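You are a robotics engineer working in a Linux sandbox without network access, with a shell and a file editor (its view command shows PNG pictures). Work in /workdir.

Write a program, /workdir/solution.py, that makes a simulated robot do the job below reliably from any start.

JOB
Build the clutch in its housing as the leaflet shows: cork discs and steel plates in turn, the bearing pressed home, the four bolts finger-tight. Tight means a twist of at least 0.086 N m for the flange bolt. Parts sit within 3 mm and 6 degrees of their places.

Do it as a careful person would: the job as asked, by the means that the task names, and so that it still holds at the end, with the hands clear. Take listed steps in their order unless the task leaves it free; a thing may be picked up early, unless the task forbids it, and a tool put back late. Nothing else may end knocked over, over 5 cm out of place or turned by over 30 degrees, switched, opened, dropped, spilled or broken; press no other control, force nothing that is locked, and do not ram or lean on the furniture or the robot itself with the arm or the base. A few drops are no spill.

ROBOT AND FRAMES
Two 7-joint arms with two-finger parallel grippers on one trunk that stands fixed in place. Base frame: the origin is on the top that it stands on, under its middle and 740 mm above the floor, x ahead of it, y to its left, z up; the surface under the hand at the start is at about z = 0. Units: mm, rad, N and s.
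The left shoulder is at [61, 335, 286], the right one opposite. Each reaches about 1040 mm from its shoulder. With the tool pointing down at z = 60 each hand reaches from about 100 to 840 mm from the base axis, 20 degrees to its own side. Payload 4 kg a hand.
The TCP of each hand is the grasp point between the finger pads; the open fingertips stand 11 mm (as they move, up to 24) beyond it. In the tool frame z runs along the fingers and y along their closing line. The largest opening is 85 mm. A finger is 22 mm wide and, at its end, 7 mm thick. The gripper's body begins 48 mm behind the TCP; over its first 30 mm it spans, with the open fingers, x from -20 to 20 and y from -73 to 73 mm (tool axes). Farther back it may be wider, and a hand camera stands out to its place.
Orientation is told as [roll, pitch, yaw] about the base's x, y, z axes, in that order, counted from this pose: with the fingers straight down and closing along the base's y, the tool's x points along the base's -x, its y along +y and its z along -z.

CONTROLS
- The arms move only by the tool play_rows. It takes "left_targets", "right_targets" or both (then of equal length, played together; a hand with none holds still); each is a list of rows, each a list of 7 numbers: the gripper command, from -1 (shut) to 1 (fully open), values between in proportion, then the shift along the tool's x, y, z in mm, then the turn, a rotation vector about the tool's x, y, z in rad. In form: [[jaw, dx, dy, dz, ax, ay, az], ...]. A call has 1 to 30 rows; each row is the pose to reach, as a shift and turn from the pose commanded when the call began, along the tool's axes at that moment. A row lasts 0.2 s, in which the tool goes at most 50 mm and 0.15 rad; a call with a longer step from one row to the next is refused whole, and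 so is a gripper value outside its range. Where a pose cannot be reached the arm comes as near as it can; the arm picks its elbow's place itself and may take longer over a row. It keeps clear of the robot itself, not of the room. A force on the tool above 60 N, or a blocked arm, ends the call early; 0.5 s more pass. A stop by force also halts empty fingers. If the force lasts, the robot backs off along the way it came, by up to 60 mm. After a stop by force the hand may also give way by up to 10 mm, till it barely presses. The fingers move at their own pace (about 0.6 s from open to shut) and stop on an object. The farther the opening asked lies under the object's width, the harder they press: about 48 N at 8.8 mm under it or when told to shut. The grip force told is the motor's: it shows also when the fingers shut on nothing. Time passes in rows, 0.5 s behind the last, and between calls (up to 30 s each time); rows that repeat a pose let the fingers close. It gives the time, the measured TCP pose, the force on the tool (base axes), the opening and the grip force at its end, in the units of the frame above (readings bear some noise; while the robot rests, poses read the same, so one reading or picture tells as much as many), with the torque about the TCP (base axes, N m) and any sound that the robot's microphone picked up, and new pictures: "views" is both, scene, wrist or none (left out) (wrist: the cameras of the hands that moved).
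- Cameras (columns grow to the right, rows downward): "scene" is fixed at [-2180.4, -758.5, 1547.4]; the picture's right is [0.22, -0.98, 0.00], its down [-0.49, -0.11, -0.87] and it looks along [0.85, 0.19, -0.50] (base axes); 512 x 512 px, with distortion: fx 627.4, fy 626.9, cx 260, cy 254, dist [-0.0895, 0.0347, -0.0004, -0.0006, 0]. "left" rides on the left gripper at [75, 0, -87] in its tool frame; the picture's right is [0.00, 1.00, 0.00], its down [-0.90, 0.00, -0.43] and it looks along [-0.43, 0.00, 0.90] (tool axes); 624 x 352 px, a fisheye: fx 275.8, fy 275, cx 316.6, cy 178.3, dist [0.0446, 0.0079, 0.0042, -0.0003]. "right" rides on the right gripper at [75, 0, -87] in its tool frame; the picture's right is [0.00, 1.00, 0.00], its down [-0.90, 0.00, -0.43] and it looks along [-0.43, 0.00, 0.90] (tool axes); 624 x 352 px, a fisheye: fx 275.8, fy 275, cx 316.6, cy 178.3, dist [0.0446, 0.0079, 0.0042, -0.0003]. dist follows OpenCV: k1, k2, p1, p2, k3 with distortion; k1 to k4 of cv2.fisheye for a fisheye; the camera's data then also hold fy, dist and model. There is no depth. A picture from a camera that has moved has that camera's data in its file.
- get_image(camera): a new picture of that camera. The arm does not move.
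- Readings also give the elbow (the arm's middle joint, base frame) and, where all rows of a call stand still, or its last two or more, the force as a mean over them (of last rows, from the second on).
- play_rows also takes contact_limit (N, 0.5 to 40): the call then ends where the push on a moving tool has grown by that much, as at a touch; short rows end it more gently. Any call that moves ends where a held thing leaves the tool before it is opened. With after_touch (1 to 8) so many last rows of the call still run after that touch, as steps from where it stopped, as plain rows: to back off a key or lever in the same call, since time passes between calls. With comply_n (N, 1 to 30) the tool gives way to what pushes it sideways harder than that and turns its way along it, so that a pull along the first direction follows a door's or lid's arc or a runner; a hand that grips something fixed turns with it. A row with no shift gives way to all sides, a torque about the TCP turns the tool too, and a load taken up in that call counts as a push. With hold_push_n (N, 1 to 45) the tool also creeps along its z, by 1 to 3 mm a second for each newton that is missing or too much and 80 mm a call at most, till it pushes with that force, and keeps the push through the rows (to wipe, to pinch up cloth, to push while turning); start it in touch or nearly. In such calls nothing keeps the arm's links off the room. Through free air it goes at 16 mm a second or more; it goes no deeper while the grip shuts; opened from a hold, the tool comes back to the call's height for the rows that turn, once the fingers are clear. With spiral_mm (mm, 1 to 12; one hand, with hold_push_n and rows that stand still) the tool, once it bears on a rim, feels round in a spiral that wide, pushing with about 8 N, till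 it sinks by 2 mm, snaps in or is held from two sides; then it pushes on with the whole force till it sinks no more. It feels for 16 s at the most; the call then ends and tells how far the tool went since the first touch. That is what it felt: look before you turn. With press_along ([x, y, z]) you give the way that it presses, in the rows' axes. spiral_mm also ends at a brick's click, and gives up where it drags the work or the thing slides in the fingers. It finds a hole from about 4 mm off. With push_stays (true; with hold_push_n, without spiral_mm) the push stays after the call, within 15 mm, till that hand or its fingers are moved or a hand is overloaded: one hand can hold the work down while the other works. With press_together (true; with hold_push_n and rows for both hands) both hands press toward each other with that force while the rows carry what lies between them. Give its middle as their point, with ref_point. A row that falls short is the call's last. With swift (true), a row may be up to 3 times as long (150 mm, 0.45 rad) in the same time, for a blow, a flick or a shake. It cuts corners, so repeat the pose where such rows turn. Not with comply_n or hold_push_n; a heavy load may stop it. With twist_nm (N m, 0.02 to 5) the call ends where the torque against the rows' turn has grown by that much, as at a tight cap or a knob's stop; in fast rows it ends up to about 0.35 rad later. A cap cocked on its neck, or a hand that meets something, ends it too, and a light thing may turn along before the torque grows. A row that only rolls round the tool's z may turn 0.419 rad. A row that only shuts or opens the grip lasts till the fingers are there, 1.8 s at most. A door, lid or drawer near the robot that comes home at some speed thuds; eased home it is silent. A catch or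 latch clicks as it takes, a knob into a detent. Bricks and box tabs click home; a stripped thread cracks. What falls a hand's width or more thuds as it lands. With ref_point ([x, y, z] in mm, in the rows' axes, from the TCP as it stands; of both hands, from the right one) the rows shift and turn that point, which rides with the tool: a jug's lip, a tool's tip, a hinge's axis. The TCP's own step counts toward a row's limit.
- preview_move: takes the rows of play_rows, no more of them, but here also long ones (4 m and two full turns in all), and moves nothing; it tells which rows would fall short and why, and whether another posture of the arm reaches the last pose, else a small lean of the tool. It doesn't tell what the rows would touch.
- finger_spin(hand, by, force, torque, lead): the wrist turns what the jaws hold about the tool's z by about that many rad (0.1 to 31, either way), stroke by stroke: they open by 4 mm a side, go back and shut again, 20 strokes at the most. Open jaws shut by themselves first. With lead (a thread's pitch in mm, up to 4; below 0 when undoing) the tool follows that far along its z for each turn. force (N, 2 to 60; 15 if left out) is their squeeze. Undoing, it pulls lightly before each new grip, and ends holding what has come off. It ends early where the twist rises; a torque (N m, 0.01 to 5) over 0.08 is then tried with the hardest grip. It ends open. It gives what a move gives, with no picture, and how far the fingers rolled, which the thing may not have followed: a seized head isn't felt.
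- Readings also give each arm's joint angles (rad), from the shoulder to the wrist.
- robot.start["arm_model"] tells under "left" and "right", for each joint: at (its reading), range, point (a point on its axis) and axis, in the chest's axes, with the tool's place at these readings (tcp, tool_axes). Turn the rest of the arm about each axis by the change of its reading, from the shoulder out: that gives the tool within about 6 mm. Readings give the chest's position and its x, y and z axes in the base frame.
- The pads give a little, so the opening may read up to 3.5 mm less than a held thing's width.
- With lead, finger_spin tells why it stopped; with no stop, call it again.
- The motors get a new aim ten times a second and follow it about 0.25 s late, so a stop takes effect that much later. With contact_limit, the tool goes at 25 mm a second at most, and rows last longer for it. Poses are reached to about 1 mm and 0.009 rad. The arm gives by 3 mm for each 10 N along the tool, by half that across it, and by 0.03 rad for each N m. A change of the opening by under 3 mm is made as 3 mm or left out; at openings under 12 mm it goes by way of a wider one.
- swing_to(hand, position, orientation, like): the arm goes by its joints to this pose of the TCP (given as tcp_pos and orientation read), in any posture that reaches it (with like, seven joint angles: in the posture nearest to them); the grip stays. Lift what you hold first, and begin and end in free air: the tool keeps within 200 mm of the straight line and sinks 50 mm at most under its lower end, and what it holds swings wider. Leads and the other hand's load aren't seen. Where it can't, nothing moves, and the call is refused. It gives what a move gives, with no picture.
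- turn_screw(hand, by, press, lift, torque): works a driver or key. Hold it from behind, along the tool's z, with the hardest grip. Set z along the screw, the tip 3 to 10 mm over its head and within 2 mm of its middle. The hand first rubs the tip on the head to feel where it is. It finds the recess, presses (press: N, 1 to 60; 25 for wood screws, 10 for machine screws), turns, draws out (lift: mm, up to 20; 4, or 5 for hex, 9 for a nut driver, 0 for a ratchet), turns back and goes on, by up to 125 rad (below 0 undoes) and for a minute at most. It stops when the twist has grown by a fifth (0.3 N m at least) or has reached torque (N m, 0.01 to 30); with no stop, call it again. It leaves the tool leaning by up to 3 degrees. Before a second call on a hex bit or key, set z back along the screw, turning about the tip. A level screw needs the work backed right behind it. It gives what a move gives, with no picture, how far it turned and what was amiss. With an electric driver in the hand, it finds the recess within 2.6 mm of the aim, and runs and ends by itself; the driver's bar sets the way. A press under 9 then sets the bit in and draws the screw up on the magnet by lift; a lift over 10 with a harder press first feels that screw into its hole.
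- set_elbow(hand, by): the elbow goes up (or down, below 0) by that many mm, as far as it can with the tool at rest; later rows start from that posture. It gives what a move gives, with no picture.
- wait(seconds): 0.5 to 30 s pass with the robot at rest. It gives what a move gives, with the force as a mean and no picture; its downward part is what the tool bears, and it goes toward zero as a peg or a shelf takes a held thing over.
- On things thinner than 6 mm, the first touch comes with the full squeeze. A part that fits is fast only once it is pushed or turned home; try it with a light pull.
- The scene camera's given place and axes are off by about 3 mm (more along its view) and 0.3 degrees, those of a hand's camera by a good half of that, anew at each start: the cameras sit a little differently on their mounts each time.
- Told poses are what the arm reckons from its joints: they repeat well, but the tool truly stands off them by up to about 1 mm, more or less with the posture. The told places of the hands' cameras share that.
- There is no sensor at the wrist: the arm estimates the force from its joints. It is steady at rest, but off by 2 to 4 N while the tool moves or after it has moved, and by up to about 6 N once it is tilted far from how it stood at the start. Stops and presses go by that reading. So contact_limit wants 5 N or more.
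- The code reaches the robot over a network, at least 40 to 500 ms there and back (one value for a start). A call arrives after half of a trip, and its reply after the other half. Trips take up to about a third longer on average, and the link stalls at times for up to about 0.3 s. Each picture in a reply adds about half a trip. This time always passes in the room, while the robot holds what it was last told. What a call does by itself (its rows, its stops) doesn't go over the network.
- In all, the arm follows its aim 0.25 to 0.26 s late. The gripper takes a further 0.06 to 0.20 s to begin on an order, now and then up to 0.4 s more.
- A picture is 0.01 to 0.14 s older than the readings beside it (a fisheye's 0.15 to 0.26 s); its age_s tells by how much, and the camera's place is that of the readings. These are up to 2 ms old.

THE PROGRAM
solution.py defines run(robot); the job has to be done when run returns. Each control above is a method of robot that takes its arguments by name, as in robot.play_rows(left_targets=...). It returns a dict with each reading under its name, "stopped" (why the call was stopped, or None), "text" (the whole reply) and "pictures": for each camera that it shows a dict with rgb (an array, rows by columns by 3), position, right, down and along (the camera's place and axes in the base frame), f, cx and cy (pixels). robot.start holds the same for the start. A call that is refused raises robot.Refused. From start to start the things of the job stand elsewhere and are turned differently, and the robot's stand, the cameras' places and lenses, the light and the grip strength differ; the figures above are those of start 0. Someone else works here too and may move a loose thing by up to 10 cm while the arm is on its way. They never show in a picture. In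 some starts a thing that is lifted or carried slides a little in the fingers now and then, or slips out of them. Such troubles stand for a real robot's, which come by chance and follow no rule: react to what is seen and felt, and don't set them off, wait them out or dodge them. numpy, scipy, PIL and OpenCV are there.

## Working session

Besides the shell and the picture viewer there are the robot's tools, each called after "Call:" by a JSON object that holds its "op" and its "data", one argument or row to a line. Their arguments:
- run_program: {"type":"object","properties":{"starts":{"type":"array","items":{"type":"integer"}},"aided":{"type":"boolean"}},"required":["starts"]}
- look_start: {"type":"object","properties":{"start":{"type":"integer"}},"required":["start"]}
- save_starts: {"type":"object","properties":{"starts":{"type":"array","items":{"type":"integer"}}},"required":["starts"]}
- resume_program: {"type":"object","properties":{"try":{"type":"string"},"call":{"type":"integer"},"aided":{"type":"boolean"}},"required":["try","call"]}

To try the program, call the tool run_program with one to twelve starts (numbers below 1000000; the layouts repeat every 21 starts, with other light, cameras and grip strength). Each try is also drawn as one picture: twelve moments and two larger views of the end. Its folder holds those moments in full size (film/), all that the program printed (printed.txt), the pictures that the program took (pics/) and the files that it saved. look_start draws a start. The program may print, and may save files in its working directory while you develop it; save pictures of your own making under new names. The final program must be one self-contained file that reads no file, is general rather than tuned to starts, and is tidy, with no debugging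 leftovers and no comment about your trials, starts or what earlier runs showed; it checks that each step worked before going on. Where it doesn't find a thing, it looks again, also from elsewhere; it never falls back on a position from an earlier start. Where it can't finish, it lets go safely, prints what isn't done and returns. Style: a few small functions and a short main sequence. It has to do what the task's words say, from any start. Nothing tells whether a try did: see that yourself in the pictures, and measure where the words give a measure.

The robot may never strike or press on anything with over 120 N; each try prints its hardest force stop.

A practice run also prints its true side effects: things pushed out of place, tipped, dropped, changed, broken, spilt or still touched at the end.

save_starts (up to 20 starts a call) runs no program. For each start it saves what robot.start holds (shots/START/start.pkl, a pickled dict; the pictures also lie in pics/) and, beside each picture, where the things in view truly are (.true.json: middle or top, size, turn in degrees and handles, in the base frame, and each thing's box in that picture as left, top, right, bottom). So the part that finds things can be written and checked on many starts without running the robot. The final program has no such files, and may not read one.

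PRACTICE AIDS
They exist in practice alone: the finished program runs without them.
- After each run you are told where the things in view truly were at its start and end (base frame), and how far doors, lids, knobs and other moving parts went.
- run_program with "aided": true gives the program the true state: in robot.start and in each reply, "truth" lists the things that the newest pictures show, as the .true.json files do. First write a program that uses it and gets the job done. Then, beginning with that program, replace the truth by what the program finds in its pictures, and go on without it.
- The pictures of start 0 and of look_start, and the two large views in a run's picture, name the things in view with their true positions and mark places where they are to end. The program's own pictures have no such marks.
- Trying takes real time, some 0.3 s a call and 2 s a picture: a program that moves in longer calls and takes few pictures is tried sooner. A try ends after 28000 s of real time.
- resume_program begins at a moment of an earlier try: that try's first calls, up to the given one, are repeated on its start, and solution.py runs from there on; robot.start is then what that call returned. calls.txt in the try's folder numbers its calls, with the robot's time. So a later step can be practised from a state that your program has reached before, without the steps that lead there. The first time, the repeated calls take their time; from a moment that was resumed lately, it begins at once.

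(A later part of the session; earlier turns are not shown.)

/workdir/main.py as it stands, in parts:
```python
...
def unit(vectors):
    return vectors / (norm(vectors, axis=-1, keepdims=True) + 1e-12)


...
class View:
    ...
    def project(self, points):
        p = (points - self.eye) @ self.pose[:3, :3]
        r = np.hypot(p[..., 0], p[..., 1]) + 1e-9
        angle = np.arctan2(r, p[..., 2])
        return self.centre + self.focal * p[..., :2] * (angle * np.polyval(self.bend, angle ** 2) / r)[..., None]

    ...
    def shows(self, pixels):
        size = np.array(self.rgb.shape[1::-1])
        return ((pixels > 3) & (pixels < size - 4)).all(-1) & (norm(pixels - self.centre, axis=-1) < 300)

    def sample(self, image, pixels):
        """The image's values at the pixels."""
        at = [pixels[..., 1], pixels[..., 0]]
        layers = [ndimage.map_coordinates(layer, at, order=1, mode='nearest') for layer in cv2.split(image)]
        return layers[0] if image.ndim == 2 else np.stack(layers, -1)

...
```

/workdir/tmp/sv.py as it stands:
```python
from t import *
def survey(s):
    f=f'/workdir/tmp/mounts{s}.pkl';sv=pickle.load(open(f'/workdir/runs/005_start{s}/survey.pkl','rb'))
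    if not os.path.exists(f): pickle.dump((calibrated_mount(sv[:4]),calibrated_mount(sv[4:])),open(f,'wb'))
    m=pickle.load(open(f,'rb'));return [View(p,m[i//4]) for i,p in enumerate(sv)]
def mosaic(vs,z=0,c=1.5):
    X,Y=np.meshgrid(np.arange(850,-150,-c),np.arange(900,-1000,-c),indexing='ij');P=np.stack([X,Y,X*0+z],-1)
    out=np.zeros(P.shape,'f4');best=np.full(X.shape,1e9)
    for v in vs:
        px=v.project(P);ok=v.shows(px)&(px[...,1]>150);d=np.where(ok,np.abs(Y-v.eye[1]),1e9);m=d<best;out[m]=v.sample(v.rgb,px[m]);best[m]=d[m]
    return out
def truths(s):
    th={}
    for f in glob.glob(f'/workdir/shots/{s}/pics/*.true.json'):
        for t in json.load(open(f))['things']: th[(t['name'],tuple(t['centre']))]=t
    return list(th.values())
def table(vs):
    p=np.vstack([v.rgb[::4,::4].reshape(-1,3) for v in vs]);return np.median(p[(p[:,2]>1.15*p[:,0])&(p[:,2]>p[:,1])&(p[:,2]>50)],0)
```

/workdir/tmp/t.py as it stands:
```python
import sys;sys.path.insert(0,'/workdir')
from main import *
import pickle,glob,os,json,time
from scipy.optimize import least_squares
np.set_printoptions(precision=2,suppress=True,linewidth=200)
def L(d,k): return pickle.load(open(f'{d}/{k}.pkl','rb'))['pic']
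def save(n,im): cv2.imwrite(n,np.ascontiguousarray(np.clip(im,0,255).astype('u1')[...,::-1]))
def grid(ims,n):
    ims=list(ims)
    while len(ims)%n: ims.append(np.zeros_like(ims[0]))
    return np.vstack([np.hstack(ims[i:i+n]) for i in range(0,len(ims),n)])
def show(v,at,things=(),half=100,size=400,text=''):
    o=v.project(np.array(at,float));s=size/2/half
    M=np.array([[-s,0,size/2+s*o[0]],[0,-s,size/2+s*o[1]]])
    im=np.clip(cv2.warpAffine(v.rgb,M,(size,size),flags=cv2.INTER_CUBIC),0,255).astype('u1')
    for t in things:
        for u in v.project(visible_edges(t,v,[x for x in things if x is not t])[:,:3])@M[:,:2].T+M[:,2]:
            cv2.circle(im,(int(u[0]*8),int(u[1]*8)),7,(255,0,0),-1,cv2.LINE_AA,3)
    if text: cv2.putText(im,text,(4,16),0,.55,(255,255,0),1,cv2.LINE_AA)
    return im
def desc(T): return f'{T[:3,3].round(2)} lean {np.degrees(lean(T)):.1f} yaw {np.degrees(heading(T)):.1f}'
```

View /workdir/tmp/a.png

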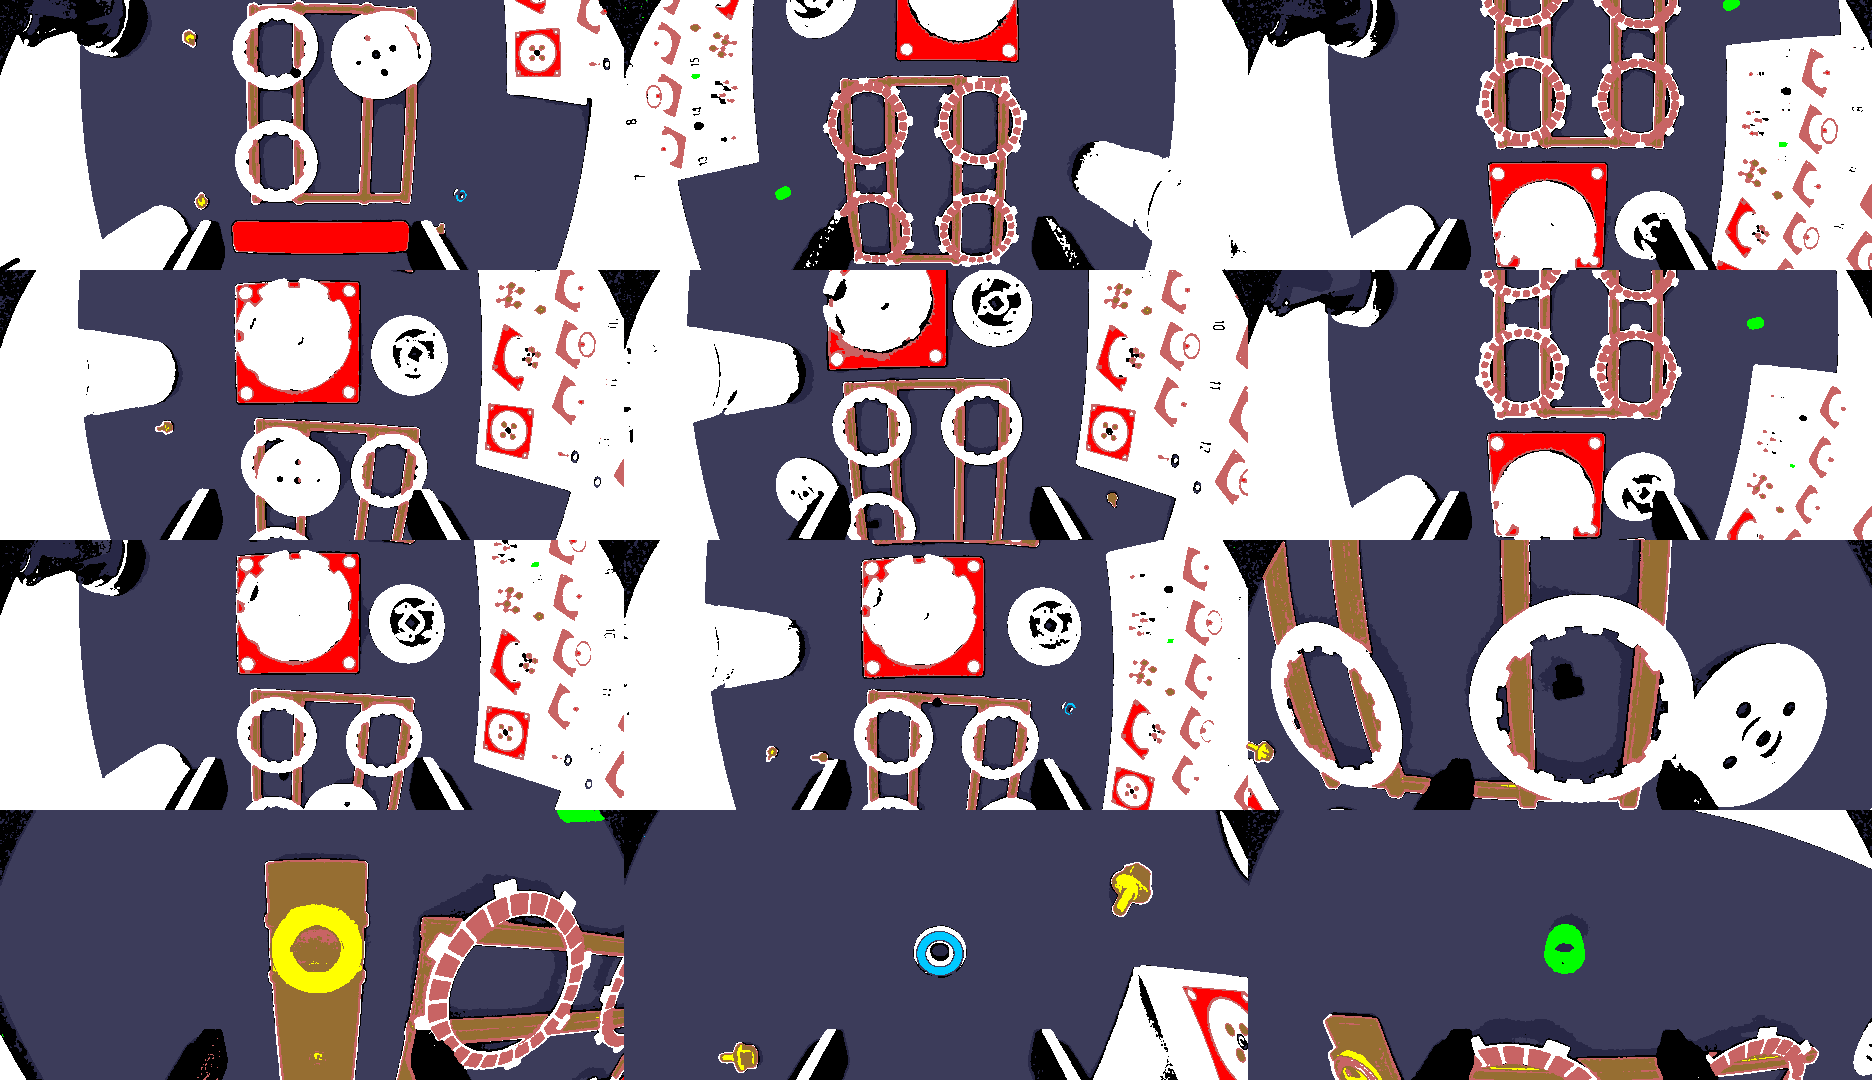

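```bash
cd /workdir; cat > tmp/a.py <<'E'
from sv import *
from scipy.optimize import minimize
for s,hy in [(5,100),(1,0),(9,-300),(0,-250),(3,None)]:
    vs=survey(s);T=[table(vs[:4]),table(vs[4:])]
    X,Y=np.meshgrid(np.arange(400,780,2.),np.arange(-900,800,2.),indexing='ij');P=np.stack([X,Y,X*0],-1);B=np.zeros(X.shape,bool)
    for i,v in enumerate(vs):
        l=np.log(v.rgb+8)-np.log(T[i//4]+8);m=(np.hypot(l[...,0]-l[...,1],l[...,2]-l[...,1])<.09).astype('f4');px=v.project(P);B|=(v.sample(m,px)>.5)&v.shows(px)
    cols=np.where(B.mean(0)>.2)[0];N=(~B).astype('u1');N[:,:cols[0]]=0;N[:,cols[-1]:]=0
    N=cv2.morphologyEx(N,cv2.MORPH_OPEN,np.ones((25,25)));n,lab,stt,_=cv2.connectedComponentsWithStats(N);k=1+stt[1:,4].argmax()
    pts=P[lab==k][:,:2].astype('f4');r=cv2.minAreaRect(pts);box=cv2.boxPoints(r);a,b=sorted(box,key=lambda p:p[0])[:2]
    d=unit(np.r_[b-a,0]);d*=np.sign(d[1]);n=np.array([d[1],-d[0],0]);mid=np.r_[(a+b)/2,0]
    near=sorted(vs,key=lambda v:abs(v.eye[1]-mid[1]))[:2];out=[]
    for ln in np.arange(5,40,1.):
      for off in range(-8,9,2):
        U,W=np.meshgrid(np.arange(-150,150,3.),np.arange(10,220,3.));Q=mid+off*n+U[...,None]*d+W[...,None]*(n*sin(radians(ln))+UP*cos(radians(ln)))
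        px=[v.project(Q) for v in near];ok=near[0].shows(px[0])&near[1].shows(px[1])&(px[0][...,1]<250)&(px[1][...,1]<250)
        if ok.sum()>300: out.append((np.corrcoef(*[v.sample(v.rgb[...,1].copy(),p[ok]) for v,p in zip(near,px)])[0,1],ln,off))
    print(s,r,'bench y',Y[0,cols[0]],Y[0,cols[-1]],max(out) if out else None)
st=pickle.load(open('../shots/0/start.pkl','rb'));print(st['arm_model']['left']['range'])
E
cd tmp; python a.py; cd ..; ls runs/011_start1/film; python - <<'E'
import cv2,glob,numpy as np
fs=sorted(glob.glob('/workdir/runs/011_start1/film/*'));ims=[cv2.imread(f) for f in fs];print([i.shape for i in ims][:3],ims[-1].shape)
E
```

```text
5 ((681.0, 105.0), (418.0, 194.0), 90.0) bench y -608.0 798.0 (np.float64(0.9927029647303591), np.float64(28.0), 0)
1 ((664.0, 92.0), (424.0, 228.0), 90.0) bench y -714.0 700.0 (np.float64(0.952071158697315), np.float64(30.0), 8)
9 ((660.67333984375, -252.22201538085938), (244.0092010498047, 419.5649719238281), 1.7357046604156494) bench y -900.0 726.0 (np.float64(0.990450897217253), np.float64(29.0), -2)
0 ((642.0, -221.0), (1358.0, 272.0), 90.0) bench y -900.0 460.0 (np.float64(0.9655398338001886), np.float64(29.0), 2)
3 ((674.0, 3.0), (422.0, 208.0), 90.0) bench y -712.0 728.0 (np.float64(0.9934050607303173), np.float64(31.0), -2)
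[[-3.05433, 3.05433], [-2.19911, 2.19911], [-3.05433, 3.05433], [0.03491, 2.53073], [-3.05433, 3.05433], [-2.04204, 2.04204], [-3.05433, 3.05433]]
00_602s.png
01_602s.png
02_646s.png
03_646s.png
04_646s.png
05_646s.png
06_681s.png
07_681s.png
08_681s.png
09_681s.png
10_701s.png
11_701s.png
[(400, 640, 3), (400, 640, 3), (400, 640, 3)] (400, 640, 3)
```

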